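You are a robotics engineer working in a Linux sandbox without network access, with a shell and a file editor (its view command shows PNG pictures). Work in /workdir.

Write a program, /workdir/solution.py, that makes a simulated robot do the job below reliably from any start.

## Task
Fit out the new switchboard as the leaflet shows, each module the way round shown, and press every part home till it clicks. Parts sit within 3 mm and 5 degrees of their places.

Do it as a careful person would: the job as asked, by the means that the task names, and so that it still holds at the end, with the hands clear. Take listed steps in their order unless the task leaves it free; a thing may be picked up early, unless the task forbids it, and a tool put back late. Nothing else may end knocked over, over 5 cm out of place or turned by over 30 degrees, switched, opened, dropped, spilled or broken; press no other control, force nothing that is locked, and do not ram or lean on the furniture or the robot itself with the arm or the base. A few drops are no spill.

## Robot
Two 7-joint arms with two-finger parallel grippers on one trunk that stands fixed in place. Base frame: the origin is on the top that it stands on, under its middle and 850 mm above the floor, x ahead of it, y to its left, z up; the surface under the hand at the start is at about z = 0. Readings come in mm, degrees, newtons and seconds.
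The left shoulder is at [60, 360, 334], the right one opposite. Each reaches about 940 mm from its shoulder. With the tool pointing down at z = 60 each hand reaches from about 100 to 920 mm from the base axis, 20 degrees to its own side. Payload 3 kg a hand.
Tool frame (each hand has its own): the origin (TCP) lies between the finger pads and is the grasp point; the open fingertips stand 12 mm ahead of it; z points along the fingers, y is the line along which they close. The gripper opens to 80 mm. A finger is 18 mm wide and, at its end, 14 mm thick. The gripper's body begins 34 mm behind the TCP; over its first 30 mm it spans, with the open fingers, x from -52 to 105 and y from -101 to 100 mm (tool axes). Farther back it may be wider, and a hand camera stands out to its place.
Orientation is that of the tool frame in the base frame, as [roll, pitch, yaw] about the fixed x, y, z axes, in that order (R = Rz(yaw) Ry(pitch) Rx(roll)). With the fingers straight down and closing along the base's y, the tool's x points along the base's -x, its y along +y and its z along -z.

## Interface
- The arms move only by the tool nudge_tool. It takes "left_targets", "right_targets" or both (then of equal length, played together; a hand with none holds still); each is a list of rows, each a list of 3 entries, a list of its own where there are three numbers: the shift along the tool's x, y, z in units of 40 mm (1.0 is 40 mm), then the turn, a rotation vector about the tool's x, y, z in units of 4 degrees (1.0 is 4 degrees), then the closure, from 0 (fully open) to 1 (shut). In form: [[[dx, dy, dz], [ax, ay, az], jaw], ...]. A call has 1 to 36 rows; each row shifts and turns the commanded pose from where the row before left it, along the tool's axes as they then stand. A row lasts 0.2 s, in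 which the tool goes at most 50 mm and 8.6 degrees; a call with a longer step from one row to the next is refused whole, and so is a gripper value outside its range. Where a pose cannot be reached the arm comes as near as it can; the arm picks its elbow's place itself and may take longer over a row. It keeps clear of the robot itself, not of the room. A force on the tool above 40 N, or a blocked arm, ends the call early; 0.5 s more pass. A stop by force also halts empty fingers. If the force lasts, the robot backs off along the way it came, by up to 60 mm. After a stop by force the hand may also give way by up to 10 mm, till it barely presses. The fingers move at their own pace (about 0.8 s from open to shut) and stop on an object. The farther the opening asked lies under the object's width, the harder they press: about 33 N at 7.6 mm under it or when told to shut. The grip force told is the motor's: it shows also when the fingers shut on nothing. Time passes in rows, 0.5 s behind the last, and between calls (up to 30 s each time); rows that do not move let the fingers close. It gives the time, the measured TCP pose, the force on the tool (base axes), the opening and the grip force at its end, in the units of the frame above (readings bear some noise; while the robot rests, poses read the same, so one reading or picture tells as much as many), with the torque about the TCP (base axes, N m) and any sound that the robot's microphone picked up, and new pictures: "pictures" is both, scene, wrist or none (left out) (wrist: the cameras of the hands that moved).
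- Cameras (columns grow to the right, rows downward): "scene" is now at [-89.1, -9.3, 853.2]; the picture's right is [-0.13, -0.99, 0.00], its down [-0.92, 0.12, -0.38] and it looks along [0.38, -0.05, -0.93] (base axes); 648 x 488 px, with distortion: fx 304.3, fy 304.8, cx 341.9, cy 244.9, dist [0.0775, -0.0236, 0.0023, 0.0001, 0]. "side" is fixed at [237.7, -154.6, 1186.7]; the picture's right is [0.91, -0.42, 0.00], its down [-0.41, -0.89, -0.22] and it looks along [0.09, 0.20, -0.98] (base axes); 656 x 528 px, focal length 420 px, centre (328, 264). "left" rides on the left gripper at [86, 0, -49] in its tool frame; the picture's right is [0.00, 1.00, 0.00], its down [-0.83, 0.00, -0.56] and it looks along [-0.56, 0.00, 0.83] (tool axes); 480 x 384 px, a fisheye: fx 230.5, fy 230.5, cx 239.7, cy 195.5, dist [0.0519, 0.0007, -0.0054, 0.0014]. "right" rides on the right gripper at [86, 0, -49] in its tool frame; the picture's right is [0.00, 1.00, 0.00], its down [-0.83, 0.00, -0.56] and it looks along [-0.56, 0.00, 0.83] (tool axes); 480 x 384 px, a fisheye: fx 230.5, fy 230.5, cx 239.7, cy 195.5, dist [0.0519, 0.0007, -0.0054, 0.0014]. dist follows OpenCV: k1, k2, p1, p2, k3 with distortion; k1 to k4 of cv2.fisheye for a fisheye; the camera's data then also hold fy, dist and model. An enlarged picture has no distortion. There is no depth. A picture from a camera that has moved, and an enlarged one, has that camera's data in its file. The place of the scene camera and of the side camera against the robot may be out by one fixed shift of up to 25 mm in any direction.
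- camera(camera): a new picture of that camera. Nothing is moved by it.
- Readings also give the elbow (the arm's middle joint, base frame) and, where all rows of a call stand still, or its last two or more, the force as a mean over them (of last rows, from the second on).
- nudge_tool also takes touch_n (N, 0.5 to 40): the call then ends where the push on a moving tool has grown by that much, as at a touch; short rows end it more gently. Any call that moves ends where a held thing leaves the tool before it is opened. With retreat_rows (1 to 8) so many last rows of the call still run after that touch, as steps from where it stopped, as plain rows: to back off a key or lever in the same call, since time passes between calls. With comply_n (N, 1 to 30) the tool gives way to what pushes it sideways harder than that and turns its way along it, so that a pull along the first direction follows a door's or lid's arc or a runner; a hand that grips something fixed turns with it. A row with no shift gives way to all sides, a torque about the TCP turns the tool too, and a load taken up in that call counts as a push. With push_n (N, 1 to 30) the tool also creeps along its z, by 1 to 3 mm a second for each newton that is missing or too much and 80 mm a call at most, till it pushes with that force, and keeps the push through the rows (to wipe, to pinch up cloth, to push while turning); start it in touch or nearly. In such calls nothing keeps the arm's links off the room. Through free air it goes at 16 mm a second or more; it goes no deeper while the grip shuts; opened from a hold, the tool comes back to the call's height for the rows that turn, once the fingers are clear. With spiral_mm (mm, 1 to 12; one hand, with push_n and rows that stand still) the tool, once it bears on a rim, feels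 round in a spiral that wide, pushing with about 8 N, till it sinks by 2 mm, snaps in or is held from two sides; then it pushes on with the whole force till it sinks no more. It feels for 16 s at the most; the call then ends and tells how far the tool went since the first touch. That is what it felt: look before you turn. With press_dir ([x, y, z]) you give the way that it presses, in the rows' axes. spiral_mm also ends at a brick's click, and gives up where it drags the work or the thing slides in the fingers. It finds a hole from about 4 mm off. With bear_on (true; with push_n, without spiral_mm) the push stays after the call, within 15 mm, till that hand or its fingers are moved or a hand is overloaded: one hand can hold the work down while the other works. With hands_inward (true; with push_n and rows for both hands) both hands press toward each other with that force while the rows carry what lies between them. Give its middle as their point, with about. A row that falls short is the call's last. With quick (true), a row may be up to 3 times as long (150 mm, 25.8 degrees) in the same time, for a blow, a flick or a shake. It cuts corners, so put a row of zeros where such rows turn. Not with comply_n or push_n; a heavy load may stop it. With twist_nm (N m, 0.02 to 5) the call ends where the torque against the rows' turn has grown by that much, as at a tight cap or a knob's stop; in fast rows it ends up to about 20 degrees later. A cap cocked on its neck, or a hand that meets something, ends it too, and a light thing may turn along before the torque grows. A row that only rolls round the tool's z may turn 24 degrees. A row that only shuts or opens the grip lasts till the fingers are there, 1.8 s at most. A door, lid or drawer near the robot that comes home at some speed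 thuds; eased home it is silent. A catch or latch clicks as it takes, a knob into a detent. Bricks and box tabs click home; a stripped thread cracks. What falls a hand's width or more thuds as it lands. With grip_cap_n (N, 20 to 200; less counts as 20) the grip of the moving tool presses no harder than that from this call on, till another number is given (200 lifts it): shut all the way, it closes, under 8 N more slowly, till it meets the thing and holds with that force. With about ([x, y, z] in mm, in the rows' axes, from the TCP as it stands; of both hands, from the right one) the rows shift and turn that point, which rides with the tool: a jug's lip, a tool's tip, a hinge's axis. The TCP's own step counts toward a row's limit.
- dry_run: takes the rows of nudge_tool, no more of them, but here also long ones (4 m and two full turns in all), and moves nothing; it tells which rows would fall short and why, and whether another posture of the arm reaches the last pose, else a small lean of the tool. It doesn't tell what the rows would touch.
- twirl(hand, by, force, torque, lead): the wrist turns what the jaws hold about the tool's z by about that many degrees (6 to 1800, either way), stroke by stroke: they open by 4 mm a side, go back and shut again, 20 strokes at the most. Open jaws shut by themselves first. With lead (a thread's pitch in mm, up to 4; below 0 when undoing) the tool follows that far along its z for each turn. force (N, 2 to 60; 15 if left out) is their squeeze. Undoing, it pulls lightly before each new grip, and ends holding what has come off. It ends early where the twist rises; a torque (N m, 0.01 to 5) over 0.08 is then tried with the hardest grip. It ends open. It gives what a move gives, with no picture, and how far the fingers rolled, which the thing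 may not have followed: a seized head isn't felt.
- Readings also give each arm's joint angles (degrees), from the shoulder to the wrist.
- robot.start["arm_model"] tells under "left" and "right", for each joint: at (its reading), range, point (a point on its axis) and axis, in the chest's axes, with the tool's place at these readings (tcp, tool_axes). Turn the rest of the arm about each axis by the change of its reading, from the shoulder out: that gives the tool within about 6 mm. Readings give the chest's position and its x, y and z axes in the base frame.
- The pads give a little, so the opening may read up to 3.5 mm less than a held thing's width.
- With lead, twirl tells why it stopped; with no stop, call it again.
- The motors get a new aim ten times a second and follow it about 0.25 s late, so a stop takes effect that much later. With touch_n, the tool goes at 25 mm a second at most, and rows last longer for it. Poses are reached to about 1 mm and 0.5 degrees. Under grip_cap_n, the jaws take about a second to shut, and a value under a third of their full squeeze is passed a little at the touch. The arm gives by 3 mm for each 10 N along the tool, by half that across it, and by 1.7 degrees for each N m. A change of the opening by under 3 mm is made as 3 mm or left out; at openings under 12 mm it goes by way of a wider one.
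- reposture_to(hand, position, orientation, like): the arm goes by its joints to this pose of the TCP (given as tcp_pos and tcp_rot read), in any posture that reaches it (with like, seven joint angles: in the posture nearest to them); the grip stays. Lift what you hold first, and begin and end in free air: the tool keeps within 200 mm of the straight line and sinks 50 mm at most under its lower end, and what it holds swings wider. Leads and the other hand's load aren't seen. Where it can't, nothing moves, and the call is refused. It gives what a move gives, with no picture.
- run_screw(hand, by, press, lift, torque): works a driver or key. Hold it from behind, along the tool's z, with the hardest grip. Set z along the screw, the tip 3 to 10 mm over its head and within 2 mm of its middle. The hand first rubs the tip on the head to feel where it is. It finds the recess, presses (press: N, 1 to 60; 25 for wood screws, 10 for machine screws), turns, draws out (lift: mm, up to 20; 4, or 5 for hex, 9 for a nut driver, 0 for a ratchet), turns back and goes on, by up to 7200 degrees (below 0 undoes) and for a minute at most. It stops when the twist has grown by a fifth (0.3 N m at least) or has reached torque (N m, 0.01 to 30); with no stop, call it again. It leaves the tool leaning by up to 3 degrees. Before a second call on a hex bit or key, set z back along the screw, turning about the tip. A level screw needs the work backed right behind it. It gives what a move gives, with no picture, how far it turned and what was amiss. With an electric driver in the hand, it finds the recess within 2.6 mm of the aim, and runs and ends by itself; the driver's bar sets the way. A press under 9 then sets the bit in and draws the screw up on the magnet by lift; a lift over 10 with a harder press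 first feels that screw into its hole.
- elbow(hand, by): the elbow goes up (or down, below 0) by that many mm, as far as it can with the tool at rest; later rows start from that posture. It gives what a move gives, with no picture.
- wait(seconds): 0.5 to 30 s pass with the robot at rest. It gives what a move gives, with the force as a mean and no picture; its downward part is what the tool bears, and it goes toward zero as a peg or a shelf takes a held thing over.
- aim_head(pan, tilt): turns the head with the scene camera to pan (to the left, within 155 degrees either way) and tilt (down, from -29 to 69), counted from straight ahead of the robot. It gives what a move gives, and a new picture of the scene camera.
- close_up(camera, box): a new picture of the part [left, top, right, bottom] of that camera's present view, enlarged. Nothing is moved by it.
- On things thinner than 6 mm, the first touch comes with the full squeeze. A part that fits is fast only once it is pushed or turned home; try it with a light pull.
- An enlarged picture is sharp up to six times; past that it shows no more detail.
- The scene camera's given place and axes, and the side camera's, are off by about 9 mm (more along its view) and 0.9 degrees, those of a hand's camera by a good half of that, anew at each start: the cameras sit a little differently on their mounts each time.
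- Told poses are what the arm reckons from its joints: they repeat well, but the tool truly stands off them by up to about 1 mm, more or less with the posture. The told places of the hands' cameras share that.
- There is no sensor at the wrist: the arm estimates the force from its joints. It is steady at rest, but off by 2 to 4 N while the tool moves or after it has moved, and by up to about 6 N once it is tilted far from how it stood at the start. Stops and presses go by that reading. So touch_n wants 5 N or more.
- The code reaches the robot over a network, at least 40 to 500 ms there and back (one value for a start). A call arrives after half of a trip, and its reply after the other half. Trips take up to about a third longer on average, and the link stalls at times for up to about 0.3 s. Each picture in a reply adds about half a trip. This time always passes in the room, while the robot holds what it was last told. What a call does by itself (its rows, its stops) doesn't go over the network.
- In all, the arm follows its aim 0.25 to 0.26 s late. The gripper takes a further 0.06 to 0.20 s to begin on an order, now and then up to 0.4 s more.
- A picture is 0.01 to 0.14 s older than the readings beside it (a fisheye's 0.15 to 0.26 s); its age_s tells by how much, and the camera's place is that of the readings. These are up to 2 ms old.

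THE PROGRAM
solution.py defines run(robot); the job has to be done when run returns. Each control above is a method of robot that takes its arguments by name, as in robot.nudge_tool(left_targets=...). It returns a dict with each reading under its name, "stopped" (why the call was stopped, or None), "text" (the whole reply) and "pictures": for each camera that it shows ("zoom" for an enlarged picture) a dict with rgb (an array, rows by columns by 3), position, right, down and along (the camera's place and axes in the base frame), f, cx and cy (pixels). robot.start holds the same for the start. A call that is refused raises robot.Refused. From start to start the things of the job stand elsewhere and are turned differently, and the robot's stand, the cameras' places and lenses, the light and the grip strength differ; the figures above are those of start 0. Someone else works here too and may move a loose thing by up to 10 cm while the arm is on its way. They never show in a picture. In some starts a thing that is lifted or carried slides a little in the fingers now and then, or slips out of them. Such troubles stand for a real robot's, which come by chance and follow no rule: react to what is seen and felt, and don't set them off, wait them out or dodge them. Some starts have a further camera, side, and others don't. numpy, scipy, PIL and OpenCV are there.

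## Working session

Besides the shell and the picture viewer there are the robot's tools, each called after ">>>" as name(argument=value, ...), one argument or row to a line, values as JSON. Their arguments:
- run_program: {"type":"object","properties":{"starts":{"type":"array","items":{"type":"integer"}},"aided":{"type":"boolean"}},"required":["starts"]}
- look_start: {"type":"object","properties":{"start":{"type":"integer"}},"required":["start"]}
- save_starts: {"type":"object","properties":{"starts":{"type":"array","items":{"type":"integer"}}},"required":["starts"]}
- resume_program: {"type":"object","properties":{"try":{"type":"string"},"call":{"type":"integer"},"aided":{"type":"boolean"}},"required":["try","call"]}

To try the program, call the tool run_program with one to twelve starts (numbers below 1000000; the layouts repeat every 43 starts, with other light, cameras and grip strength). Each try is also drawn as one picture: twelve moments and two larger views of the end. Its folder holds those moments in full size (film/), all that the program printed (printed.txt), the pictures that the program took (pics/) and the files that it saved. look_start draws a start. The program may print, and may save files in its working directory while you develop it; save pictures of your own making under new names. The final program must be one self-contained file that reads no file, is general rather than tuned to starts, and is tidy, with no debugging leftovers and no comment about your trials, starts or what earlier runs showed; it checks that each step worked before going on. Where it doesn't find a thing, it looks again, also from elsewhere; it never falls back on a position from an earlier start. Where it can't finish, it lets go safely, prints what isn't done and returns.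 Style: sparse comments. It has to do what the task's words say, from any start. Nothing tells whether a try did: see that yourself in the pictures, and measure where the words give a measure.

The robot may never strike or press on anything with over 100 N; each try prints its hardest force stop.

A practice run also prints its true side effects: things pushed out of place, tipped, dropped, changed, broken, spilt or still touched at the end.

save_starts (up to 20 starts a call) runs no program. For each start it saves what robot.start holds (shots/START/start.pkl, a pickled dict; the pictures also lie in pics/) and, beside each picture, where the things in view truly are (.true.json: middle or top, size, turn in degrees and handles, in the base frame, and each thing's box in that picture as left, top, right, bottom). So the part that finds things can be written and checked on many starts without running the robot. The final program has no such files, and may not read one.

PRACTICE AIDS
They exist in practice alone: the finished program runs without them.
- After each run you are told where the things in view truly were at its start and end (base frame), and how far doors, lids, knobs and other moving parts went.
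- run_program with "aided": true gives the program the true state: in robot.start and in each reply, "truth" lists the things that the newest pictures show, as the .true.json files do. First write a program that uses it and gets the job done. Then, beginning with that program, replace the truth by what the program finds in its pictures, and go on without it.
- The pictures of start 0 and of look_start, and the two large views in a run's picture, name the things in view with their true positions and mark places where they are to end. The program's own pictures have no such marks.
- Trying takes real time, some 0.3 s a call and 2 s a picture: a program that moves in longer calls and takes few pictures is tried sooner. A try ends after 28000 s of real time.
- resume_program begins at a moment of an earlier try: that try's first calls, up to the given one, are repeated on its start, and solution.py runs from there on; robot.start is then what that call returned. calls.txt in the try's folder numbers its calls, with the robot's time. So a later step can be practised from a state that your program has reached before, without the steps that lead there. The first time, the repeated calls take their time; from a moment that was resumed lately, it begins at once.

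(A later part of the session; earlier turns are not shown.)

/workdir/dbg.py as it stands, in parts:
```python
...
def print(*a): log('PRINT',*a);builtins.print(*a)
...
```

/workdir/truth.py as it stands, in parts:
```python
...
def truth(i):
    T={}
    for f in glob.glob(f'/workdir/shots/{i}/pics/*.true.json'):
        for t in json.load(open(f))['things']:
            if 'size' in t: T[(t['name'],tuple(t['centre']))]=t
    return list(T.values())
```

```bash
cd /workdir; cat src/d_motion.py
```

```text
# ---------------------------------------------------------------- arms

LIMITS = np.array([[-164, 164], [-99, 99], [-164, 164], [6, 174], [-164, 164], [-33, 179], [-209, 119]])
UPPER_ARM, FOREARM, WRIST = np.array([82.5, 0, 316]), np.array([-82.5, 0, 384]), np.array([-88, 0, 207])
HAND_RIM = np.array([[x, y, -40] for x, y in ((130, 0), (-52, 0), (0, 101), (0, -101),
                                              (20, 98), (20, -98), (-20, 98), (-20, -98))])
BASE_RADIUS = 101
FINGER_REACH = 12
FINGERTIPS = np.array([(9, 0, FINGER_REACH), (-9, 0, FINGER_REACH)])
CARRY_HEIGHT = 110


class Trouble(Exception):
    """A step did not work."""


@dataclass
class Load:
    """What a hand holds: where it stood, the tool's planned pose in its frame, and how it has slid from that."""
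    kind: str
    origin: np.ndarray
    hold: np.ndarray
    slide: np.ndarray
    width: float
    reversed: bool = False

    @property
    def place(self):
        return self.slide @ np.linalg.inv(self.hold)


def free_lean(z, height):
    """How far the tool may lean at z on a way that crosses at that height."""
    return np.interp(z, [72, height], [0, 32])


class Kinematics:
    def __init__(self, start, side):
        self.sign = 1 if side == 'right' else -1
        self.shoulder = np.add(start['chest position'], start['arm_model'][side]['point'][0])
        self.refused = []

    def chain(self, joints):
        """Elbow, wrist and tool positions and tool rotations for rows of joint angles."""
        q = np.atleast_2d(joints) * [self.sign, 1, self.sign, 1, self.sign, 1, self.sign]
        upper = turn('ZYZ', q[:, :3])
        fore = upper @ turn('y', q[:, 3:4])
        hand = fore @ turn('ZY', q[:, 4:6])
        elbow = self.shoulder + upper @ UPPER_ARM
        wrist = elbow + fore @ FOREARM
        return elbow, wrist, wrist + hand @ WRIST, hand @ turn('z', q[:, 6:])

    def postures(self, tool):
        """All postures that reach a pose, over a grid of angles of the last joint."""
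        q7 = np.arange(LIMITS[6, 0] + 1, LIMITS[6, 1], 2.0)
        wrist = tool[:3, :3] @ turn('z', -self.sign * q7[:, None])
        span = np.einsum('nji,nj->ni', wrist, tool[:3, 3] - wrist @ WRIST - self.shoulder)
        upper, fore = norm(UPPER_ARM), norm(FOREARM)
        with np.errstate(invalid='ignore'):
            q4 = (np.arccos((norm(span) ** 2 - upper ** 2 - fore ** 2) / (2 * upper * fore))
                  + np.arcsin(UPPER_ARM[0] / upper) - np.arcsin(FOREARM[0] / fore))
            across = UPPER_ARM[0] * np.cos(q4) - UPPER_ARM[2] * np.sin(q4) + FOREARM[0]
            along = UPPER_ARM[0] * np.sin(q4) + UPPER_ARM[2] * np.cos(q4) + FOREARM[2]
            swivel = np.arcsin(-self.sign * span[:, 1] / across)
        found = [np.zeros((0, 7))]
        real = np.isfinite(swivel)
        if real.any():
            q7, wrist, span, q4, across, along, swivel = (
                values[real] for values in (q7, wrist, span, q4, across, along, swivel))
            for q5 in (swivel, np.copysign(np.pi, swivel) - swivel):
                q6 = np.arctan2(across * np.cos(q5), along) - np.arctan2(span[:, 0], span[:, 2])
                lower = np.c_[np.degrees(q4), np.degrees(q5), wrap(np.degrees(q6) - 90) + 90]
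                arm = wrist @ turn('YZY', lower * [1, self.sign, 1]).transpose(0, 2, 1)
                angles = np.degrees([self.sign * np.arctan2(arm[:, 1, 2], arm[:, 0, 2]),
                                     np.arccos(np.clip(arm[:, 2, 2], -1, 1)),
                                     self.sign * np.arctan2(arm[:, 2, 1], -arm[:, 2, 0])]).T
                found += [np.c_[angles, lower, q7], np.c_[wrap(angles * [1, -1, 1] + [180, 0, 180]), lower, q7]]
        found = np.vstack(found)
        found = found[((found > LIMITS[:, 0] + 1) & (found < LIMITS[:, 1] - 1)).all(1) & (np.abs(found[:, 1]) < 82)]
        return found[self.wrist_gap(found) > 2] if len(found) else found

    @staticmethod
    def features(joints):
        """Coordinates in which distance means motion, also with the upper arm upright."""
        q1, q2, q3 = joints[:, :3].T
        return np.c_[q1 + q3, 2 * q2 * np.cos(np.radians(q1)), 2 * q2 * np.sin(np.radians(q1)),
                     0.6 * q1, 0.6 * q3, joints[:, 3:]]

    @staticmethod
    def wrist_gap(joints):
        """The gap between the wrist's housings and the arm's own shoulder, all taken as balls."""
        upper = turn('ZYZ', joints[:, :3])
        fore = upper @ turn('YZ', joints[:, 3:5])
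        centre = upper @ (UPPER_ARM + turn('y', joints[:, 3:4]) @ FOREARM)[..., None]
        wrist = centre + np.concatenate([fore @ np.array([[0, 84, 0], [0, 81, -63], [0, 0, 4]]).T,
                                         fore @ turn('y', joints[:, 5:6]) @ np.array([[-88, 0, -6], [-88, 0, 60]]).T], 2)
        shoulder = turn('z', joints[:, :1]) @ np.array([[0, -86, 0], [0, 88, 0], [0, 0, 0], [0, 0, -80], [0, 0, -160]]).T
        gaps = np.linalg.norm(shoulder[..., None] - wrist[:, :, None], axis=1) - [123, 103, 122, 111, 113]
        return gaps.min((1, 2))

    def body_gap(self, joints):
        """The gap between the arm and the mast or the other arm's shoulder."""
        elbow, wrist, tip, rotation = self.chain(joints)
        flange, other = tip - WRIST[2] * rotation[:, :, 2], self.shoulder * [1, -1, 1]
        mast = norm(np.linspace(elbow, wrist, 6)[..., :2]).min(0)
        return np.minimum(np.minimum(norm(flange - other), norm(wrist - other)) - 205, mast - 105)

    def strain(self, joints):
        """Grows near joint limits, near the robot itself, with the elbow swung aside and near refused postures."""
        margin = np.minimum(joints - LIMITS[:, 0], LIMITS[:, 1] - joints)
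        strain = 400 * (np.exp(-margin / [8, 8, 8, 5, 5, 5, 8])).sum(1)
        strain += 2000 * np.exp(-np.maximum(self.wrist_gap(joints), -30) / 5)
        strain += 1000 * np.exp(-np.maximum(self.body_gap(joints), -30) / 8)
        # Folded with the wrist turned this way, the arm drifts toward its own shoulder.
        strain += 600 * (joints[:, 4] < -90) * np.clip((joints[:, 3] - 150) / 10, 0, 1)
        strain += 0.1 * (joints[:, 1] * np.sin(np.radians(joints[:, 2]))) ** 2 + 0.01 * joints[:, 2] ** 2
        for refused in self.refused:
            strain += 30000 * np.exp(-(norm(self.features(joints) - self.features(refused[None])) / 12) ** 2)
        return strain

    def room(self, tool):
        """How far the hand stays off the two arms' bases."""
        rim = apply(tool, HAND_RIM)[:, :2]
        return min(norm(rim - self.shoulder[:2] * [1, side]).min() for side in (1, -1)) - BASE_RADIUS

    def ease(self, tool):
        """The least strain with which a pose is reached."""
        postures = self.postures(tool)
        return self.strain(postures).min() if len(postures) and self.room(tool) >= 0 else np.inf

    def outward(self, place):
        way = (place - self.shoulder) * [1, 1, 0]
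        return way / norm(way)

    def is_cramped(self, tool):
        """Close to the arm's base with the camera outward, where a lean frees the wrist."""
        return norm((tool[:3, 3] - self.shoulder)[:2]) < 205 and tool[:3, 0] @ self.outward(tool[:3, 3]) > 0.5

    def leaning(self, tool, angle):
        about = Rotation.from_rotvec(angle * np.cross(self.outward(tool[:3, 3]), [0, 0, 1]), degrees=True)
        return pose(tool[:3, 3], about.as_matrix() @ tool[:3, :3])

    def follow(self, joints, tools, height):
        """The smoothest row of postures along a row of tool poses, and its cost.

        High up the tool may lean outward, which lets the wrist turn over.
        """
        layers, sources, cost = [np.array([joints])], [], np.zeros(1)
        allowed = min(0, self.room(tools[0]), self.room(tools[-1])) - 2
        for tool in tools:
            last = tool is tools[-1]
            leans = {lean: self.leaning(tool, lean) for lean in range(0, 1 if last else int(free_lean(tool[2, 3], height)) + 1, 8)}
            options = {lean: self.postures(leant) for lean, leant in leans.items() if self.room(leant) >= allowed}
            if not sum(map(len, options.values())):
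                return np.inf, None
            layer = np.vstack(list(options.values()))
            steps = cdist(self.features(layers[-1]), self.features(layer), 'sqeuclidean') + cost[:, None]
            sources.append(steps.argmin(0))
            cost = steps.min(0) + self.strain(layer) * (8 if last else 0.5)
            cost += np.concatenate([np.full(len(postures), 3 * lean) for lean, postures in options.items()])
            layers.append(layer)
        index, postures = cost.argmin(), []
        for layer, source in zip(layers[::-1], sources[::-1]):
            postures.insert(0, layer[index])
            index = source[index]
        return cost.min(), postures

    def strays(self, first, last, line, height, tilt):
        """How badly a plain joint move leaves a line of points or the upright, or grazes the arm; 1 is fair."""
        between = np.linspace(first, last, 9)[1:-1]
        places, rotations = self.chain(between)[2:]
        off = norm(places[:, None] - line).min(1) / np.interp(places[:, 2], [80, 110], [3, 9])
        lean = np.degrees(np.arccos(np.clip(-rotations[:, 2, 2], -1, 1))) - tilt - free_lean(places[:, 2], height)
        return max(off.max(), lean.max() / 4, 1 - self.wrist_gap(between).min() / 2)

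    def thinned(self, joints, postures, *route):
        """The fewest of these postures that still keep the tool on the line."""
        chosen = [joints]
        while postures:
            near = [i for i, posture in enumerate(postures) if np.abs(posture - chosen[-1]).max() < 60]
            index = next((i for i in near[::-1] if self.strays(chosen[-1], postures[i], *route) < 1), 0)
            if self.strays(chosen[-1], postures[index], *route) > 2.5:
                return None
            chosen.append(postures[index])
            postures = postures[index + 1:]
        return chosen[1:]

    def climb(self, place, height):
        """Corners of the way up from a place; near its base the arm can only rise slantwise."""
        steep = max(min(height, 74 + 0.55 * (norm((place - self.shoulder)[:2]) - 162)), place[2])
        out = self.outward(place) * max(height - steep, 0) / 0.55
        return [np.r_[place[:2], steep], np.r_[(place + out)[:2], max(height, steep)]]

    def leg(self, joints, tool, goal, height):
        """Postures that take the tool up, across and down to the goal, or None."""
        corners = np.array([tool[:3, 3], *self.climb(tool[:3, 3], height),
                            *self.climb(goal[:3, 3], height)[::-1], goal[:3, 3]])
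        lengths = norm(np.diff(corners, axis=0))
        marks = np.r_[0, np.cumsum(lengths + 1e-3)]
        line = np.array([np.interp(np.linspace(0, marks[-1], 400), marks, axis) for axis in corners.T]).T
        crossing = np.array([0, 0, 1, 0, 0])
        swing, leans, plans = wrap(yaw_of(goal) - yaw_of(tool)), np.array([lean_of(tool), lean_of(goal)]), []
        for by in (swing, swing - np.copysign(360, swing)):
            counts = np.ceil(np.maximum(lengths / 15 - 0.01, crossing * max(abs(by) / 10, 10))).astype(int)
            stations = [(start + (end - start) * t, done + share * (t - 1))
                        for start, end, count, share, done in zip(corners, corners[1:], counts, crossing, crossing.cumsum())
                        for t in np.linspace(0, 1, count + 1)[1:]]
            tools = [pointing_down(place, yaw_of(tool) + by * t, leans @ (1 - t, t)) for place, t in stations]
            cost, postures = self.follow(joints, tools, height)
            postures = postures and self.thinned(joints, postures, line, height, np.abs(leans).max())
            if postures:
                plans.append((cost + 20 * abs(by), postures))
        return min(plans, key=lambda plan: plan[0])[1] if plans else None

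    def plan(self, joints, tool, goal, height=CARRY_HEIGHT):
        """The direct way, else one over open ground, where the wrist can unwind."""
        direct = self.leg(joints, tool, goal, height)
        if direct:
            return direct
        for yaw in sorted(range(0, 360, 60), key=lambda yaw: abs(wrap(yaw - yaw_of(tool)))):
            halt = pointing_down([305, -40 * self.sign, height + 15], yaw)
            first = self.leg(joints, tool, halt, height)
            second = first and self.leg(first[-1], halt, goal, height)
            if second:
                return first + second
        return None


class Arm:
    def __init__(self, robot, side):
        self.robot, self.side, self.reply = robot, side, robot.start
        self.kinematics = Kinematics(robot.start, side)
        self.aim, self.opening = self.tool, 80
        self.lens = lens = robot.start['pictures'][side]
        axes = Rotation.from_matrix(np.c_[lens['right'], lens['down'], lens['along']]).as_matrix()
        self.lens_place = np.linalg.inv(self.tool) @ pose(lens['position'], axes)
        self.mount, self.calibrated = np.zeros(6), False
        self.held, self.clicked = None, False

    def reading(self, name):
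        return np.array(self.reply[f'{self.side}_{name}'], float)

    @property
    def tool(self):
        return pose(self.reading('tcp_pos'), turn('xyz', self.reading('tcp_rot')))

    def take_in(self, reply, goal):
        """Keeps the readings of a move; gives why it was stopped, if it was."""
        self.reply = reply
        stopped = reply['stopped'] or ('out of reach' if 'out of reach' in reply['text'] else None)
        self.aim = self.tool if stopped else goal
        self.clicked |= any('heard' in line and ('snap' in line or 'click' in line) for line in reply['text'].split('\n'))
        note_reply(self, stopped)
        if stopped and 'blocked' in stopped:
            self.kinematics.refused.append(self.reading('joint angles'))
        if self.held and self.reading('width') < self.held.width - 3:
            self.held = None
            raise Trouble('the part slipped out of the fingers')
        return stopped

    def nudge(self, goal=None, opening=None, pace=15, **options):
        """A straight move, pace mm a row; gives why it was stopped, if it was."""
        goal = self.aim if goal is None else goal
        self.opening = self.opening if opening is None else opening
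        twist = twist_between(self.aim, goal)
        count = int(min(36, max(1, np.ceil(norm(twist[:3]) / pace), np.ceil(norm(twist[3:]) / 5))))
        rows = [[Rotation.from_rotvec(-twist[3:] * i / count, degrees=True).apply(twist[:3] / count / 40).tolist(),
                 (twist[3:] / count / 4).tolist(), 1 - self.opening / 80] for i in range(count)]
        return self.take_in(self.robot.nudge_tool(**{f'{self.side}_targets': rows}, **options), goal)

    def adopt(self, joints):
        """Goes by the joints to a posture; tells whether the arm got there."""
        (place,), (rotation,) = self.kinematics.chain(joints)[2:]
        try:
            reply = self.robot.reposture_to(hand=self.side, position=place.tolist(), like=joints.tolist(),
                                            orientation=Rotation.from_matrix(rotation).as_euler('xyz', degrees=True).tolist())
            stopped = self.take_in(reply, pose(place, rotation))
        except self.robot.Refused:
            log('REFUSED', np.round(joints), np.round(place))
            stopped = 'blocked'
        if stopped and 'blocked' not in stopped:
            raise Trouble(stopped)
        if stopped:
            self.kinematics.refused.append(joints)
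        return not stopped

    def travel(self, goal, height=CARRY_HEIGHT):
        """Moves up, across and down through free air, minding the arm's posture."""
        kinematics, escapes = self.kinematics, 0
        for attempt in range(10):
            postures = kinematics.plan(self.reading('joint angles'), self.tool, goal, height)
            if postures and all(self.adopt(joints) for joints in postures):
                return
            cramped = norm((self.tool[:3, 3] - kinematics.shoulder)[:2]) < 235
            if cramped and escapes < 4 and (not postures or attempt % 3 == 2):
                log('ESCAPE')
                away = 18 * kinematics.outward(self.tool[:3, 3]) + (0, 0, 12)
                self.nudge(shifted(kinematics.leaning(self.tool, 3), away), pace=6)
                kinematics.refused.clear()
                escapes += 1
            elif not postures:
                break
        raise Trouble(f'the {self.side} arm finds no way to {np.round(goal[:3, 3])}')

    def blocks(self):
        half = float(self.reading('width')) / 2
        return np.array([*(block(20, 15.5, -10, 13, y=side * (half + 7.4)) for side in (1, -1)),
                         *(block(24, 33, -40, -8, y=side * (half + 16)) for side in (1, -1)),
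                         block(87, 202, -100, -33, x=-8.5)])

    def look(self, points):
        """An enlarged picture of the hand's camera round these points."""
        lens = self.lens
        local = apply(np.linalg.inv(self.tool @ twisted(self.lens_place, self.mount)), points)
        slant = np.arctan2(norm(local[:, :2]), local[:, 2])
        radius = lens['f'] * slant * (1 + lens['dist'][0] * slant ** 2)
        pixels = local[:, :2] * (radius / (norm(local[:, :2]) + 1e-9))[:, None] + [lens['cx'], lens['cy']]
        size = np.array(lens['rgb'].shape[1::-1])
        pixels = np.clip(pixels, 0, size)
        half = np.clip(np.ptp(pixels, axis=0).max() / 2, 45, 170)
        middle = np.clip((pixels.min(0) + pixels.max(0)) / 2, half, size - half)
        box = [int(value) for value in (*(middle - half), *(middle + half))]
        picture = self.robot.close_up(camera=self.side, box=box)['pictures']['zoom']
        return View(picture, self.tool @ self.lens_place, self.mount, [(self.tool, self.blocks())])
```

```bash
cd /workdir; cat src/e_job.py; cat dbg.py; cat build.sh
```

```text
# ---------------------------------------------------------------- the job

# The leaflet's steps; places are in the case's frame, whose y points to the yellow arrow.
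SUNK = 12.5
STEPS = [(kind, flat(*place)) for kind, place in (
    ('black rocker', (-56.25, 32, SUNK)), ('black rocker', (-33.75, 32, SUNK)),
    ('blue bell push', (-11.25, 32, SUNK)), ('blank module', (11.25, 32, SUNK)),
    ('fan regulator', (45, 32, SUNK)),
    ('white outlet', (-45, -32, SUNK)), ('black rocker', (-11.25, -32, SUNK)),
    ('red lamp rocker', (11.25, -32, SUNK)), ('grey outlet', (45, -32, SUNK)),
    ('cover plate', (0, 0, 36)),
    ('knob', (45, 32, 45.5)),
    ('green cap', (-45, -32, 36.5)), ('orange cap', (45, -32, 36.5)))]


@dataclass
class Handling:
    """How a kind of part is taken, put in and pressed, in its own frame."""
    widths: dict        # between the fingers, for each yaw of the tool
    height: float       # of the TCP in the grip
    entry: float        # how far over its seat it begins to go in
    floor: float        # the level that the fingertips must not pass while they hold it
    spot: np.ndarray    # where the fingertips press
    spread: float = 0   # their opening for that
    slides: tuple = (0,)


ACROSS = {90: 21.7, 270: 21.7, 0: 44, 180: 44}
ROCKER = Handling(ACROSS, 37, 23.5, 50.5, flat(4, -7, 35.7))
WIDE = Handling(dict.fromkeys(QUARTERS, 44), 37, 23.5, 50.5, flat(0, 0, FACE), spread=14)
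CAP = Handling({90: 13.8, 270: 13.8}, 27, 9, 0, flat(0, 0, 26.2))
HANDLING = {
    'black rocker': ROCKER, 'blue bell push': ROCKER, 'red lamp rocker': ROCKER,
    'blank module': Handling(ACROSS, 37, 23.5, 50.5, flat(4, 0, FACE)),
    'fan regulator': WIDE, 'white outlet': WIDE, 'grey outlet': WIDE, 'green cap': CAP, 'orange cap': CAP,
    'knob': Handling(dict.fromkeys(QUARTERS, 25), 21, 9.5, 0, flat(0, 0, 16)),
    # The cover's middle bar ends lower than the modules, so one edge of the tilted fingers presses it.
    'cover plate': Handling({0: 18, 180: 18}, 15, 9.5, 46.5, pose((0, -2, 8), turn('x', 15)) @ flat(0, 14, 0), slides=(45, -45)),
}
PARKING = {'left': pointing_down((380, 500, 380), 180), 'right': pointing_down((280, -620, 400), 135)}
WINDOWS = {'case': [(265, -50, 130), (265, -230, 130), (265, 130, 130)],
           'cover plate': [(300, -385, 130), (300, -540, 130), (300, -230, 130)],
           'small': [(305, y, 100) for y in (150, 300, 450, 0, 580, -150)]}
BACK_OF_COUNTER = 430
GOOD = 0.5


def square(x, y, half, z):
    return np.array([(x + a * half, y + b * half, z) for a in (-1, 1) for b in (-1, 1)])


def corners(kind, place):
    blocks = SHAPES[kind].blocks
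    return apply(place, np.stack(np.meshgrid(*np.c_[blocks[:, 0].min(0), blocks[:, 1].max(0)]), -1).reshape(-1, 3))


def upright(tool):
    return pointing_down(tool[:3, 3], yaw_of(tool))


def unrolled(tool):
    return pointing_down(tool[:3, 3], yaw_of(tool), lean_of(tool))


def at_height(tool, z):
    return shifted(tool, (0, 0, z - tool[2, 3]))


def grip_width(kind, hold):
    return HANDLING[kind].widths[round(yaw_of(hold)) % 360]


class Job:
    def __init__(self, robot):
        self.robot = robot
        self.arms = {side: Arm(robot, side) for side in ('left', 'right')}
        self.arm = None
        self.seen, self.fitted, self.barred = [], [], []
        self.case, self.case_lost, self.board = None, True, assembly([])
        self.tray_yaw = None
        self.released, self.misses = None, 0

    def use(self, side):
        """Only one arm at a time is out over the work."""
        if self.arm is not self.arms[side]:
            other = self.arms['right' if side == 'left' else 'left']
            other.travel(PARKING[other.side])
            self.arm = self.arms[side]
        if not self.arm.calibrated:
            self.calibrate()

    # ---- finding things

    def on_case(self, place):
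        return (np.abs(apply(np.linalg.inv(self.case), place[:3, 3])[:2]) < (111, 76)).all()

    def note(self, view, kinds, window, least=FAIR):
        """Brings what is known of a window of the counter up to date."""
        found = [sighting for sighting in recognise(view, {kind: SHAPES[kind] for kind in kinds}, window)
                 if sighting.support > least and not self.on_case(sighting.place)]
        self.seen = found + [old for old in self.seen if not (
            old.kind in kinds and np.abs(old.place[:2, 3] - window[:2]).max() < window[2] - 8
            or any(apart(old.place, new.place) < 20 for new in found))]
        return found

    def overlook(self, window, yaw=0):
        x, y, half = window
        self.arm.travel(pointing_down((max(x + 40, 345), y, 220), yaw))
        return self.arm.look(square(x, y, half + (25 if half < 120 else 60), 30))

    def find_case(self):
        windows = WINDOWS['case'] if self.case is None else [(*self.case[:2, 3], 130), *WINDOWS['case']]
        for yaw in (0, 40, -40):
            for window in windows:
                found = recognise(self.overlook(window, yaw), {'case': self.board}, window)
                log('find case', [(s.place[:2, 3], yaw_of(s.place), s.support) for s in found])
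                if found:
                    self.case, self.case_lost = found[0].place, False
                    return
        raise Trouble('the case is nowhere to be seen')

    def calibrate(self):
        """Finds how the hand's camera sits on its mount, from views of the case from three sides."""
        arm, board = self.arm, self.board
        for attempt in range(4):
            if self.case_lost or attempt:
                self.find_case()
            views = []
            for yaw, back, z in ((90, 10, 150), (0, 30, 125), (-90, 20, 110)):
                yaw += yaw_of(self.case) + 25 * attempt
                arm.travel(pointing_down(apply(flat(*self.case[:2, 3], z, yaw), (-back, 0, 0)), yaw))
                view = arm.look(corners('case', self.case))
                place, _ = fit(view, board, self.case, [16, 16, 0, 0, 0, 2], [99, 99, 0, 0, 0, 9])
                place, _ = fit(view, board, place, [4, 4, 8, 0, 0, 1], [99, 99, 9, 2, 2, 9])
                place, borne = fit(view, board, place, [1, 1, 1, 0, 0, 0], [99, 99, 9, 2, 2, 9])
                views.append((view.told, np.linalg.inv(view.camera) @ place, borne.mean()))

            def misfit(values):
                case = flat(*values[6:8], 0, values[8])
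                return np.concatenate([*(twist_between(case, twisted(told, values[:6]) @ seen) * [1, 1, 1, 2, 2, 2]
                                         for told, seen, _ in views), values[:6] * [0.1, 0.1, 0.1, 1, 1, 1]])

            result = least_squares(misfit, np.r_[arm.mount, self.case[:2, 3], yaw_of(self.case)])
            log('calib', result.x, [round(v[2], 2) for v in views], np.abs(result.fun[:-6]).max())
            if np.abs(result.fun[:-6]).max() < 1.5 and min(support for _, _, support in views) > FAIR:
                arm.mount, arm.calibrated = result.x[:6], True
                self.case = flat(*result.x[6:8], 0, result.x[8])
                return
        raise Trouble(f'the {arm.side} camera cannot be calibrated')

    def read_tray(self):
        """The parts lie on the tray all one way round, which the rockers show."""
        for yaw in (0, 40, -40):
            for window in WINDOWS['small'][:3]:
                self.note(self.overlook(window, yaw), SMALL_PARTS, window)
            log([(s.kind, s.place[:2, 3].round().tolist(), round(yaw_of(s.place)), round(s.support, 2)) for s in self.seen])
            yaws = np.array([yaw_of(part.place) for part in self.seen if SHAPES[part.kind].lookalikes != (0,)])
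            agreeing = (np.abs(wrap(yaws[:, None] - yaws)) < 6).sum(1)
            if agreeing.max(initial=0) >= 3:
                self.tray_yaw = yaws[agreeing.argmax()]
                return
        raise Trouble('the tray of parts is nowhere to be seen')

    def way_round(self, part):
        """A part that looks the same both ways round is taken to lie as the others do."""
        if SHAPES[part.kind].lookalikes == (0,):
            period = 1 if part.kind == 'knob' else 180
            return flat(*part.place[:3, 3], self.tray_yaw + wrap(yaw_of(part.place) - self.tray_yaw, period))
        return part.place

    # ---- taking a part

    def finger_room(self, kind, place, hold):
        """The free space beside the fingers when they lie against the part."""
        room, back = 30, np.linalg.inv(place @ hold)
        for other in self.seen:
            if apart(other.place, place) > 20 and other.kind in SMALL_PARTS:
                x, y, z = apply(back @ other.place, SHAPES[other.kind].edges.reshape(-1, 3)).T
                beside = (z < FINGER_REACH + 2) & (np.abs(x) < 11)
                room = min([room, *(np.abs(y[beside]) - grip_width(kind, hold) / 2 - 14)])
        return room

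    def choose_hold(self, part, seat):
        """The cost of the easiest grip on a part, and the tool's pose for it in the part's frame."""
        way, place, ease, options = HANDLING[part.kind], self.way_round(part), self.arm.kinematics.ease, []
        for yaw, width in way.widths.items():
            for slide in way.slides:
                hold = pointing_down((slide, 0, way.height), yaw)
                if part.kind in SMALL_PARTS and self.arm.kinematics.is_cramped(place @ hold):
                    hold = pointing_down((slide, 0, way.height), yaw, -9)
                tool = place @ hold
                x, _, z = apply(tool, HAND_RIM).T
                cost = (ease(tool) + ease(shifted(tool, (0, 0, 28))) + ease(self.case @ seat @ hold)
                        + 500 * (slide < 0) + 500 * (width > min(way.widths.values()))
                        + 10 * max(0, (x - 0.7 * z).max() - BACK_OF_COUNTER)
                        + 100 * max(0, 4 - self.finger_room(part.kind, place, hold)) ** 2
                        + 0.3 * abs(wrap(yaw_of(tool) - yaw_of(self.arm.aim)))
                        + 5000 * sum(apart(tool, bad) < 10 and abs(wrap(yaw_of(tool) - yaw_of(bad))) < 15 for bad in self.barred))
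                options.append((cost, hold))
        return min(options, key=lambda option: option[0])

    def approach(self, kind, seat):
        """Brings the hand over a part of this kind, as a fresh close look shows it; gives the part and the hold."""
        kinds = SMALL_PARTS if kind in SMALL_PARTS else [kind]
        searches = [(window, yaw) for yaw in (0, 40, -40) for window in WINDOWS.get(kind, WINDOWS['small'])]
        for _ in range(len(searches) + 8):
            options = [(*self.choose_hold(part, seat), part) for part in self.seen if part.kind == kind]
            options = [option for option in options if option[0] < np.inf]
            if not options:
                if not searches:
                    break
                window, yaw = searches.pop(0)
                self.note(self.overlook(window, yaw), kinds, window)
                continue
            _, hold, part = min(options, key=lambda option: option[0])
            hover = at_height(self.way_round(part) @ hold, 70 if kind in SMALL_PARTS else 75)
            self.barred.append(hover)
            self.arm.travel(hover)
            self.barred.pop()
            x, y = part.place[:2, 3]
            view = self.arm.look(square(x, y, 50, 25) if kind in SMALL_PARTS else corners(kind, part.place))
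            for part in self.note(view, kinds, (x, y, 42)):
                show(view, [(SHAPES[part.kind], part.place)])
                if part.kind == kind:
                    cost, hold = self.choose_hold(part, seat)
                    tool = self.way_round(part) @ hold
                    log('close', kind, part.place[:3, 3], round(yaw_of(part.place), 1), 'sup %.2f ev %.0f cost %.0f' % (part.support, part.evidence, cost), 'hold', round(yaw_of(hold)))
                    if part.support < GOOD:
                        self.seen.remove(part)
                    elif cost < np.inf and apart(tool, hover) < 8 and abs(wrap(yaw_of(tool) - yaw_of(hover))) < 15:
                        return part, hold
        raise Trouble(f'no {kind} is to be seen within reach')

    def lower(self, goal, gap):
        """Goes down to the goal, making up for the arm's lag from gap mm above it; ends at a touch.

        Gives how far above the goal the tool stands.
        """
        arm = self.arm
        above = shifted(goal, (0, 0, gap))
        if not arm.nudge(above, pace=5, touch_n=9):
            lag = (arm.tool[:3, 3] - above[:3, 3]) * [1, 1, 0]
            arm.nudge(shifted(goal, -lag), pace=2, touch_n=9)
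        log('  lower end', arm.tool[:3, 3] - goal[:3, 3], arm.reading('wrist_force'))
        return arm.tool[2, 3] - goal[2, 3]

    def take(self, kind, place, hold):
        """From above a part: grips it and lifts it."""
        arm, width = self.arm, grip_width(kind, hold)
        tool = place @ hold @ flat(0, (0, 1.3, -1.3)[self.misses % 3], 0)
        hover = at_height(tool, arm.aim[2, 3])
        arm.nudge(hover, opening=width + np.clip(self.finger_room(kind, place, hold), 4, 12))
        arm.nudge()
        self.misses += 1
        if self.lower(tool, SHAPES[kind].top + FINGER_REACH + 3 - hold[2, 3]) > 2.5:
            arm.nudge(hover)
            raise Trouble(f'the fingers met something beside the {kind}')
        arm.nudge(opening=0)
        log('  gripped', arm.reading('width'), arm.reading('gripper_force'))
        if not -3.5 < arm.reading('width') - width < 1.5:
            arm.nudge(opening=width + 6)
            arm.nudge(hover)
            raise Trouble(f'the {kind} is not between the fingers')
        self.seen = [other for other in self.seen if apart(other.place, place) > 10]
        self.released, self.misses = None, 0
        slide = np.linalg.inv(arm.tool) @ place @ upright(hold)
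        slide[1, 3] = 0
        arm.held = Load(kind, place, upright(hold), slide, float(arm.reading('width')))
        arm.nudge(hover, pace=6)

    # ---- putting it in

    def track_case(self, view, blockers):
        case, borne = fit(view, self.board, self.case, [5, 5, 0, 0, 0, 1.5], [3, 3, 0, 0, 0, 1], blockers)
        log('case', twist_between(self.case, case)[[0, 1, 5]], round(borne.mean(), 2))
        if borne.mean() < 0.4:
            self.case_lost = True
            raise Trouble('the case is not where it was')
        self.case = case

    def sight_seat(self, seat):
        """From above the seat: how the held part hangs, and where the seat is."""
        arm, load = self.arm, self.arm.held
        shape = joined([(load.kind, np.linalg.inv(load.hold))])
        view = arm.look(np.vstack([corners(load.kind, arm.tool @ load.place), square(*(self.case @ seat)[:2, 3], 50, 36)]))
        held, borne = fit(view, shape, arm.tool @ load.slide, [3, 1, 6, 0, 0, 0], [2, 0.7, 3, 0.4, 0.4, 0.5])
        tipped, better = fit(view, shape, arm.tool @ load.slide, [4, 1, 6, 0, 9, 0], [2, 0.7, 3, 0.4, 3, 0.5])
        if better.mean() > borne.mean() + 0.15:
            held, borne = tipped, better
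        log('held', twist_between(arm.tool, held), round(borne.mean(), 2), round(better.mean(), 2))
        if borne.mean() < GOOD:
            self.put_back()
            raise Trouble(f'the {load.kind} has shifted in the fingers')
        load.slide = np.linalg.inv(arm.tool) @ held
        self.track_case(view, [(held, shape.solids)])
        show(view, [(shape, held), (self.board, self.case)])

    def release(self):
        arm, load = self.arm, self.arm.held
        arm.held = None
        arm.nudge(opening=grip_width(load.kind, load.hold) + 7)
        arm.nudge(shifted(arm.aim, (0, 0, 25)), pace=6)

    def put_back(self):
        arm, load = self.arm, self.arm.held
        tool = load.origin @ np.linalg.inv(load.place)
        arm.travel(unrolled(shifted(tool, (0, 0, 30))), 150 if load.kind == 'cover plate' else CARRY_HEIGHT)
        arm.nudge(shifted(tool, (0, 0, 30)))
        self.lower(shifted(tool, (0, 0, -1)), 12)
        self.release()
        if self.on_case(load.origin):
            self.released = load
        else:
            self.seen.append(Sighting(load.kind, load.origin, GOOD, 0))

    def insert(self, kind, seat):
        """Lets go of the held part once it has gone some way into its seat."""
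        arm, load, way = self.arm, self.arm.held, HANDLING[kind]
        lift = self.board.top + 5 - seat[2, 3]

        def goal(above, aside=(0, 0)):
            return self.case @ seat @ flat(*aside, above) @ np.linalg.inv(load.place)

        arm.travel(unrolled(goal(lift)), 150 if kind == 'cover plate' else CARRY_HEIGHT)
        checkpoint(self, 'over')
        for aside in (0, 0), (0, 0), (1.3, 0), (-1.3, 0), (0, 1.3), (0, -1.3):
            for _ in range(3):
                self.sight_seat(seat)
                off = apart(goal(lift), arm.tool)
                arm.nudge(goal(lift))
                if off < 2:
                    break
            depth = max(-1, way.floor - apply(goal(0), FINGERTIPS)[:, 2].min())
            arm.clicked = False
            reached = depth + self.lower(goal(depth, aside), way.entry + 3 - depth)
            log('  reached', round(reached, 1), 'of', round(depth, 1))
            if reached < max(way.entry - 3, depth + 3):
                self.released = load
                self.release()
                return
            arm.nudge(goal(lift, aside), pace=6)
        if way is CAP and not load.reversed:
            load.hold, load.origin, load.reversed = flat(0, 0, 0, 180) @ load.hold, load.origin @ flat(0, 0, 0, 180), True
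        else:
            self.put_back()
        raise Trouble(f'the {kind} does not go in')

    def inspect(self, kind, seat):
        """Where the part that was let go stands in its seat."""
        arm, shape, way = self.arm, SHAPES[kind], HANDLING[kind]
        hover = self.case @ seat @ flat(0, 0, way.entry + 20) @ self.released.hold
        if norm(arm.tool[:3, 3] - hover[:3, 3]) > 25:
            arm.travel(hover)
        view = arm.look(np.vstack([corners(kind, self.case @ seat), square(*(self.case @ seat)[:2, 3], 45, 40)]))
        place, borne = fit(view, shape, self.case @ seat @ flat(0, 0, way.entry / 2), [3, 3, way.entry / 2 + 2, 0, 0, 0],
                           [1, 1, 5, 1, 1, 0 if kind == 'knob' else 1], [(self.case, self.board.solids)])
        log('inspect', twist_between(self.case @ seat, place), round(borne.mean(), 2))
        show(view, [(shape, place)])
        return place

    def press(self, kind, seat, most):
        """Presses a part down with growing force till it clicks; gives how far over its seat it stayed."""
        arm, way = self.arm, HANDLING[kind]
        home = self.case @ seat @ way.spot @ pointing_down((0, 0, FINGER_REACH), yaw_of(self.released.hold))
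        hover = shifted(home, (0, 0, way.entry + 6))
        arm.nudge(at_height(home, max(hover[2, 3], arm.aim[2, 3])), opening=way.spread)
        arm.nudge(hover)
        rest = arm.reading('wrist_force')[2]
        self.lower(shifted(home, (0, 0, -2)), way.entry)
        trace = []
        for _ in range(24):
            trace.append('%.1f/%.0f' % (arm.tool[2, 3] - home[2, 3], arm.reading('wrist_force')[2] - rest))
            clicked, force = arm.clicked, arm.reading('wrist_force')[2] - rest
            if force > (22 if clicked else most) or arm.nudge(shifted(arm.aim, (0, 0, -1.5))) or clicked:
                break
        log('  press', *trace, 'CLICK' if arm.clicked else 'NO CLICK')
        proud = arm.tool[2, 3] - home[2, 3]
        arm.nudge(shifted(hover, (0, 0, 10)), pace=8)
        arm.nudge(upright(arm.aim), opening=80)
        return proud

    def install(self, kind, seat):
        if self.case_lost or self.tray_yaw is None:
            self.use('left')
            if self.case_lost:
                self.find_case()
            if self.tray_yaw is None:
                self.read_tray()
        self.use('right' if kind == 'cover plate' else 'left')
        if not self.released:
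            if not self.arm.held:
                part, hold = self.approach(kind, seat)
                self.take(kind, self.way_round(part), hold)
            self.insert(kind, seat)
        checkpoint(self, 'placed')
        self.inspect(kind, seat)
        for most in 30, 34:
            if not self.arm.clicked:
                proud = self.press(kind, seat, most)
        if not self.arm.clicked:
            if proud > HANDLING[kind].entry - 3:
                self.take(kind, self.inspect(kind, seat), self.released.hold)
            raise Trouble(f'the {kind} has not clicked')
        self.inspect(kind, seat)
        self.released = None
        self.fitted.append((kind, seat))
        self.board = assembly(self.fitted)

    def back_off(self):
        arm = self.arm
        if arm:
            clear = 95 if self.case is not None and self.on_case(arm.tool) else 70
            arm.nudge(unrolled(at_height(arm.tool, max(clear, arm.tool[2, 3]))), pace=8)
            if not arm.held:
                arm.nudge(opening=80)

    def attempt(self, action, *arguments):
        try:
            action(*arguments)
            return True
        except (Trouble, self.robot.Refused) as trouble:
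            print(f'{action.__name__}: {trouble}')
            return False

    def run(self):
        for kind, seat in STEPS[len(self.fitted):]:
            checkpoint(self, kind)
            for _ in range(7):
                if self.attempt(self.install, kind, seat):
                    break
                self.attempt(self.back_off)
            else:
                break
        for arm in self.arms.values():
            if arm.held:
                self.attempt(self.use, arm.side)
                self.attempt(self.put_back)
        if self.arm:
            self.attempt(self.arm.travel, PARKING[self.arm.side])
        undone = [kind for kind, _ in STEPS[len(self.fitted):]]
        print('Not fitted: ' + ', '.join(undone) if undone else 'Every part has clicked home.')


def run(robot):
    Job(robot).run()


import pickle, traceback, builtins, time as _time
np.set_printoptions(precision=2,suppress=True,linewidth=200,legacy='1.25')
_View=View.__init__
_n=[0];_calls=[0]
_log=open('log.txt','w');_jl=open('joints.txt','w')
def log(*a): builtins.print(*a,file=_log,flush=True)
def print(*a): log('PRINT',*a);builtins.print(*a)
def _init(self,picture,told,mount,blockers):
    _View(self,picture,told,mount,blockers);_n[0]+=1;self.n=_n[0]
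    p=dict(picture);p.update(told=told,mount=mount.copy(),blockers=blockers);self.picture=p;self.canvas=np.asarray(p['rgb'])[:,:,::-1].copy()
    pickle.dump(p,open('v%03d.pkl'%self.n,'wb'));_log.write('[v%03d] '%self.n)
    cv2.imwrite('v%03d.jpg'%self.n,self.canvas)
View.__init__=_init
def show(v,items):
    im=v.canvas
    for shape,T in items:
        c=Contour(v,shape,T,1,[(T2,s2.solids) for s2,T2 in items if s2 is not shape])
        if not c.count: continue
        w=c.nearest(c.moves(T),.45)[1]**2
        for e,wi in zip(v.project(apply(T,shape.edges[c.shown])),w):
            m=e.mean(0);e=m+(e-m)*.5
            cv2.line(im,tuple((e[0]*16).astype(int)),tuple((e[1]*16).astype(int)),(0,255,0) if wi>.4 else (255,0,255),1,cv2.LINE_AA,4)
    cv2.imwrite('v%03d.jpg'%v.n,im)
def note_reply(arm,stopped):
    q=arm.reading('joint angles')
    if q[3]>150 and arm.tool[2,3]<90: builtins.print(_calls[0],arm.tool[:3,3].round(),round(lean_of(arm.tool)),q.round(),'gap',arm.kinematics.wrist_gap(q[None]).round(),stopped and stopped[:60],file=_jl,flush=True)
    h=[l for l in arm.reply['text'].split('\n') if 'heard' in l]
    if h or (stopped and 'the force' not in stopped[:45]): log('   !',_calls[0],arm.tool[:3,3].round(),'w',arm.reading('width'),h,stopped)
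def _plain(x):
    if isinstance(x,(Sighting,Load)): return (type(x).__name__,dict(x.__dict__))
    return x
def _back(x):
    return globals()[x[0]](**x[1]) if isinstance(x,tuple) and x and x[0] in('Sighting','Load') else x
def checkpoint(job,name):
    log('=====' if name in SHAPES else '  --',name,'t',(job.arm or job.arms['left']).reply['time'],'call',_calls[0])
    d={k:v for k,v in job.__dict__.items() if k not in('robot','arms','arm','board')}
    d['seen']=[_plain(s) for s in job.seen];d['released']=_plain(job.released)
    arms={s:{k:_plain(v) for k,v in a.__dict__.items() if k not in('robot','kinematics')} for s,a in job.arms.items()}
    pickle.dump((d,arms,job.arm and job.arm.side),open('state%d.pk'%_calls[0],'wb'))
def restore(robot,f):
    d,arms,side=pickle.load(open('/workdir/runs/'+f+'.pk','rb'))
    job=Job.__new__(Job);job.__dict__.update(d);job.seen=[_back(s) for s in job.seen];job.robot=robot;job.arms={};job.released=_back(d.get('released'));job.__dict__.setdefault('misses',0);job.__dict__.setdefault('case_lost',False)
    for s,v in arms.items():
        a=job.arms[s]=Arm.__new__(Arm);a.__dict__.update({k:_back(x) for k,x in v.items()});a.robot=robot;a.kinematics=Kinematics(robot.start,s);a.reply=robot.start
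    job.arm=job.arms.get(side);job.board=assembly(job.fitted);_calls[0]=int(f.split('state')[1])
    return job
class _Counting:
    def __init__(s,r): s._r=r;s.start=r.start;s.Refused=r.Refused
    def __getattr__(s,n):
        def f(**k):
            _calls[0]+=1;return getattr(s._r,n)(**k)
        return f
_run=run
def run(robot):
    try: _run(_Counting(robot))
    except Exception as e:
        log(traceback.format_exc());builtins.print('EXC',repr(e))
    log('END calls',_calls[0])
#!/bin/bash
cd /workdir; cat src/a_head.py src/b_shapes.py src/c_vision.py src/d_motion.py "$@" > solution.py; python3 -m py_compile solution.py
```

```bash
cd /workdir; cat dev.py sub.py m2.py sm.py t17.py; cat truth.py; ls runs | tail -20; ls shots; nproc
```

```text
import pickle,glob,sys,time
for f in ('a_head','b_shapes','c_vision'): exec(open(f'/workdir/src/{f}.py').read())
from mont import mont
np.set_printoptions(precision=2,suppress=True,linewidth=200)
def load(f): return pickle.load(open(f+'.pkl','rb'))
def hand_blocks(w):
    return np.array([block(20,15.5,-10,13,y=s*(w/2+7.4)) for s in (1,-1)]+[block(24,33,-40,-8,y=s*(w/2+16)) for s in (1,-1)]+[block(87,202,-100,-33,x=-8.5)],float)
def view_of(p,k):
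    return View(p,told_of(p),np.array(k,float),[(pose(p['tcp'],p['R']),hand_blocks(p.get('width',80)))])
def draw(v,items,scale=1,rgb=None,thin=1):
    im=np.clip(v.image,0,255).astype(np.uint8)[:,:,::-1].copy() if rgb is None else rgb[:,:,::-1].copy()
    im=cv2.resize(im,None,fx=scale,fy=scale,interpolation=cv2.INTER_CUBIC)
    for shape,T in items:
        c=Contour(v,shape,T,1)
        if not c.count: continue
        w=c.nearest(c.moves(T),.35)[1]
        for e,wi in zip(v.project(apply(T,shape.edges[c.shown])),w):
            m=e.mean(0);e=(m+(e-m)*.6+.5)*scale-.5
            cv2.line(im,tuple((e[0]*16).astype(int)),tuple((e[1]*16).astype(int)),(0,255,0) if wi>.4 else (255,0,255),1,cv2.LINE_AA,4)
    return im

NAME={'switchboard case':'case','white outlet module':'white outlet','grey outlet module':'grey outlet','black fan knob':'knob','green safety cap':'green cap','orange safety cap':'orange cap'}
def things(dd): return [(NAME.get(t['name'],t['name']),flat(*t['centre'][:2],t['foot_top_z'][0],t['yaw'])) for t in pickle.load(open(dd+'/truth.pk','rb')) if NAME.get(t['name'],t['name']) in SHAPES]
def vload(run,n,mount=None):
    p=pickle.load(open('/workdir/runs/%s/v%03d.pkl'%(run,n),'rb'));return View(p,told_of(p),p['mount'] if mount is None else mount,p['blockers'])
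def told_of(p):
    return p['told'] if 'told' in p else pose(p['position'],Rotation.from_matrix(np.c_[p['right'],p['down'],p['along']]).as_matrix())
def sub(f,pairs):
    s=open(f).read()
    for a,b in pairs:
        assert s.count(a)==1,(f,a,s.count(a))
        s=s.replace(a,b)
    open(f,'w').write(s)
import sys,pickle,cv2,numpy as np
# m2.py cols size raw|ann run:n run:n ...
cols,size,mode=int(sys.argv[1]),int(sys.argv[2]),sys.argv[3];ims=[]
for a in sys.argv[4:]:
    r,ns=a.split(':')
    for n in ns.split(','):
        f='/workdir/runs/%s/v%03d'%(r,int(n))
        im=cv2.imread(f+'.jpg') if mode=='ann' else np.asarray(pickle.load(open(f+'.pkl','rb'))['rgb'])[:,:,::-1]
        im=cv2.resize(im,(size,size),interpolation=cv2.INTER_AREA if size<im.shape[0] else cv2.INTER_CUBIC);cv2.putText(im,r[4:]+':'+n,(3,14),0,.45,(0,255,255),1);ims.append(im)
while len(ims)%cols: ims.append(ims[0]*0)
cv2.imwrite('/workdir/v/a.png',np.vstack([np.hstack(ims[i:i+cols]) for i in range(0,len(ims),cols)]))
import sys,re,glob
# short summary of logs
for d in sys.argv[1:]:
  for f in sorted(glob.glob(f'/workdir/runs/{d}*/log.txt')):
    L=open(f).read().split('\n');print('#####',f.split('/')[-2],L[-2] if len(L)>1 else '')
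    kind='';F=[];held=[];case=[];close=[];ins=[];reach=[]
    for l in L:
        m=re.match('===== (.*) t (.*) call (.*)',l)
        if m: kind=m[1];call=m[3]
        m=re.search(r'press (.*) (NO CLICK|CLICK)',l)
        if m:
            F.append(m[1].split()[-1 if m[2]=='CLICK' and 'NO' not in l else -2].split('/')[-1]+('' if 'NO CLICK' not in l else 'X'))
        m=re.search(r'held \[(.*)\] (\S+) (\S+)',l)
        if m:
            t=[float(x) for x in m[1].split()];held.append(float(m[2]))
            if abs(t[4])>2.5 or abs(t[2])>4 or abs(t[0])>3: print('  ',kind,l[:90])
        m=re.search(r'^case \[(.*)\] (\S+)',l)
        if m: case.append(float(m[2]))
        m=re.search(r'close .* sup (\S+)',l)
        if m: close.append(float(m[1]))
        m=re.search(r'inspect \[(.*)\] (\S+)',l)
        if m: ins.append(float(m[2]))
        m=re.search(r'reached (\S+) of (\S+)',l)
        if m and float(m[1])-float(m[2])>3.5: print('  ',kind,call,l)
        if re.search('PRINT|Traceback|Error|NO CLICK',l) or ('!' in l and "['heard: snap'] None" not in l): print('  ',kind,call,l[:230])
    r=lambda x:'%.2f-%.2f(%d)'%(min(x),max(x),len(x)) if x else '-'
    print('   forces',*F,'| held',r(held),'case',r(case),'close',r(close),'insp',r(ins),'refused',sum('REFUSED' in l for l in L))
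from dev import *
exec(open('src/d_motion.py').read());exec(open('src/e_job.py').read())
B=assembly([])
for k in (1,4,7):
    v=vload('023_start10',k)
    for p in likely_places(v,B,flat(0,0,0),WINDOWS['case'][0],3):
        s=judge(v,'case',B,p,4);p2,b=fit(v,B,s.place,[2,2,8,0,0,0],[9,9,9,2,2,9])
        print(k,p[:2,3],round(yaw_of(p)),'sup %.2f ev %.0f'%(s.support,s.evidence),round(yaw_of(s.place)),'col %.2f'%colour_misfit(v,B,s.place),'free %.2f'%b.mean(),v.image.mean())
B=assembly(STEPS[:9]);C=flat(215.43,-80.21,0,-27.36);S=SHAPES['cover plate'];ims=[]
for k,z in ((49,60),(50,44),(51,44),(55,36)):
    v=vload('023_start11',k);best=None
    for roll in (-3,-1.5,0,1.5,3):
        T=C@pose((0,0,z),turn('x',roll));T,b=fit(v,S,T,[3,3,6,0,1,0],[3,3,5,2,2,1]);T,b=fit(v,S,T,[1,1,1,1,1,0],[3,3,5,2,2,1])
        if best is None or b.mean()>best[1]: best=T,b.mean()
    T=best[0];C2,b=fit(v,B,C,[3,3,0,0,0,1],[3,3,0,0,0,1],[(T,S.solids)]);C3,b3=fit(v,B,C2,[1,1,2,0,0,0],[3,3,3,1,1,1],[(T,S.solids)])
    print(k,'cover',twist_between(C,T),'%.2f'%best[1],'case',twist_between(C,C2),'%.2f'%b.mean(),'free',twist_between(C,C3),'%.2f'%b3.mean())
    if k==49:
      for kind,seat in STEPS[:9]:
        m,bb=fit(v,SHAPES[kind],C2@seat,[1.5,1.5,0,0,0,0],[2,2,0,0,0,1],[(T,S.solids),(C2,assembly([s for s in STEPS[:9] if s[1] is not seat]).solids)]);print('   ',kind,twist_between(C2@seat,m)[[0,1,5]],'%.2f'%bb.mean(),len(bb))
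    ims.append(draw(v,[(S,T),(B,C2)] if 0 else [(S,T)],1.5))
cv2.imwrite('v/a.png',np.hstack(ims[:2]))
import pickle,json,glob,numpy as np
def truth(i):
    T={}
    for f in glob.glob(f'/workdir/shots/{i}/pics/*.true.json'):
        for t in json.load(open(f))['things']:
            if 'size' in t: T[(t['name'],tuple(t['centre']))]=t
    return list(T.values())
017_start8
017_start9
018_start0
019_start3
020_start3
021_start0
021_start1
021_start2
021_start4
021_start5
021_start9
022_start0
023_start10
023_start11
023_start12
023_start13
023_start4
023_start5
023_start6
023_start7
0
1
10
11
12
13
14
15
16
17
18
19
2
20
21
22
23
24
25
26
27
28
29
3
4
5
6
7
8
9
2
```

```bash
cd /workdir; cat runs/023_start10/log.txt | head -30; ls runs/023_start10 | head -40
```

```text
===== black rocker t 0.0 call 0
[v001] find case []
[v002] find case []
[v003] find case []
[v004] find case []
[v005] find case []
[v006] find case []
[v007] find case []
[v008] find case []
[v009] find case []
PRINT install: the case is nowhere to be seen
[v010] find case []
[v011] find case []
[v012] find case []
[v013] find case []
[v014] find case []
[v015] find case []
[v016] find case []
[v017] find case []
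[v018] find case []
PRINT install: the case is nowhere to be seen
[v019] find case []
[v020] find case []
[v021] find case []
[v022] find case []
[v023] find case []
[v024] find case []
[v025] find case []
[v026] find case []
[v027] find case []
calls.txt
film
film.png
joints.txt
log.txt
pics
printed.txt
solution.py
state0.pk
v001.jpg
v001.pkl
v002.jpg
v002.pkl
v003.jpg
v003.pkl
v004.jpg
v004.pkl
v005.jpg
v005.pkl
v006.jpg
v006.pkl
v007.jpg
v007.pkl
v008.jpg
v008.pkl
v009.jpg
v009.pkl
v010.jpg
v010.pkl
v011.jpg
v011.pkl
v012.jpg
v012.pkl
v013.jpg
v013.pkl
v014.jpg
v014.pkl
v015.jpg
v015.pkl
v016.jpg
```

```bash
cd /workdir; python3 m2.py 3 480 raw 023_start10:1,4,7 023_start11:1 023_start13:1 023_start6:1; python3 -c "
from truth import truth
for t in truth(10):
    if 'case' in t['name']: print(t)
"
```

```text
{'name': 'switchboard case', 'centre': [253.0, 13.0, 18.0], 'size': [222.0, 152.0, 36.0], 'yaw': 146.0, 'tilt': 0, 'foot_top_z': [0.0, 36.0], 'box': [-31, -63, 114, 122]}
```

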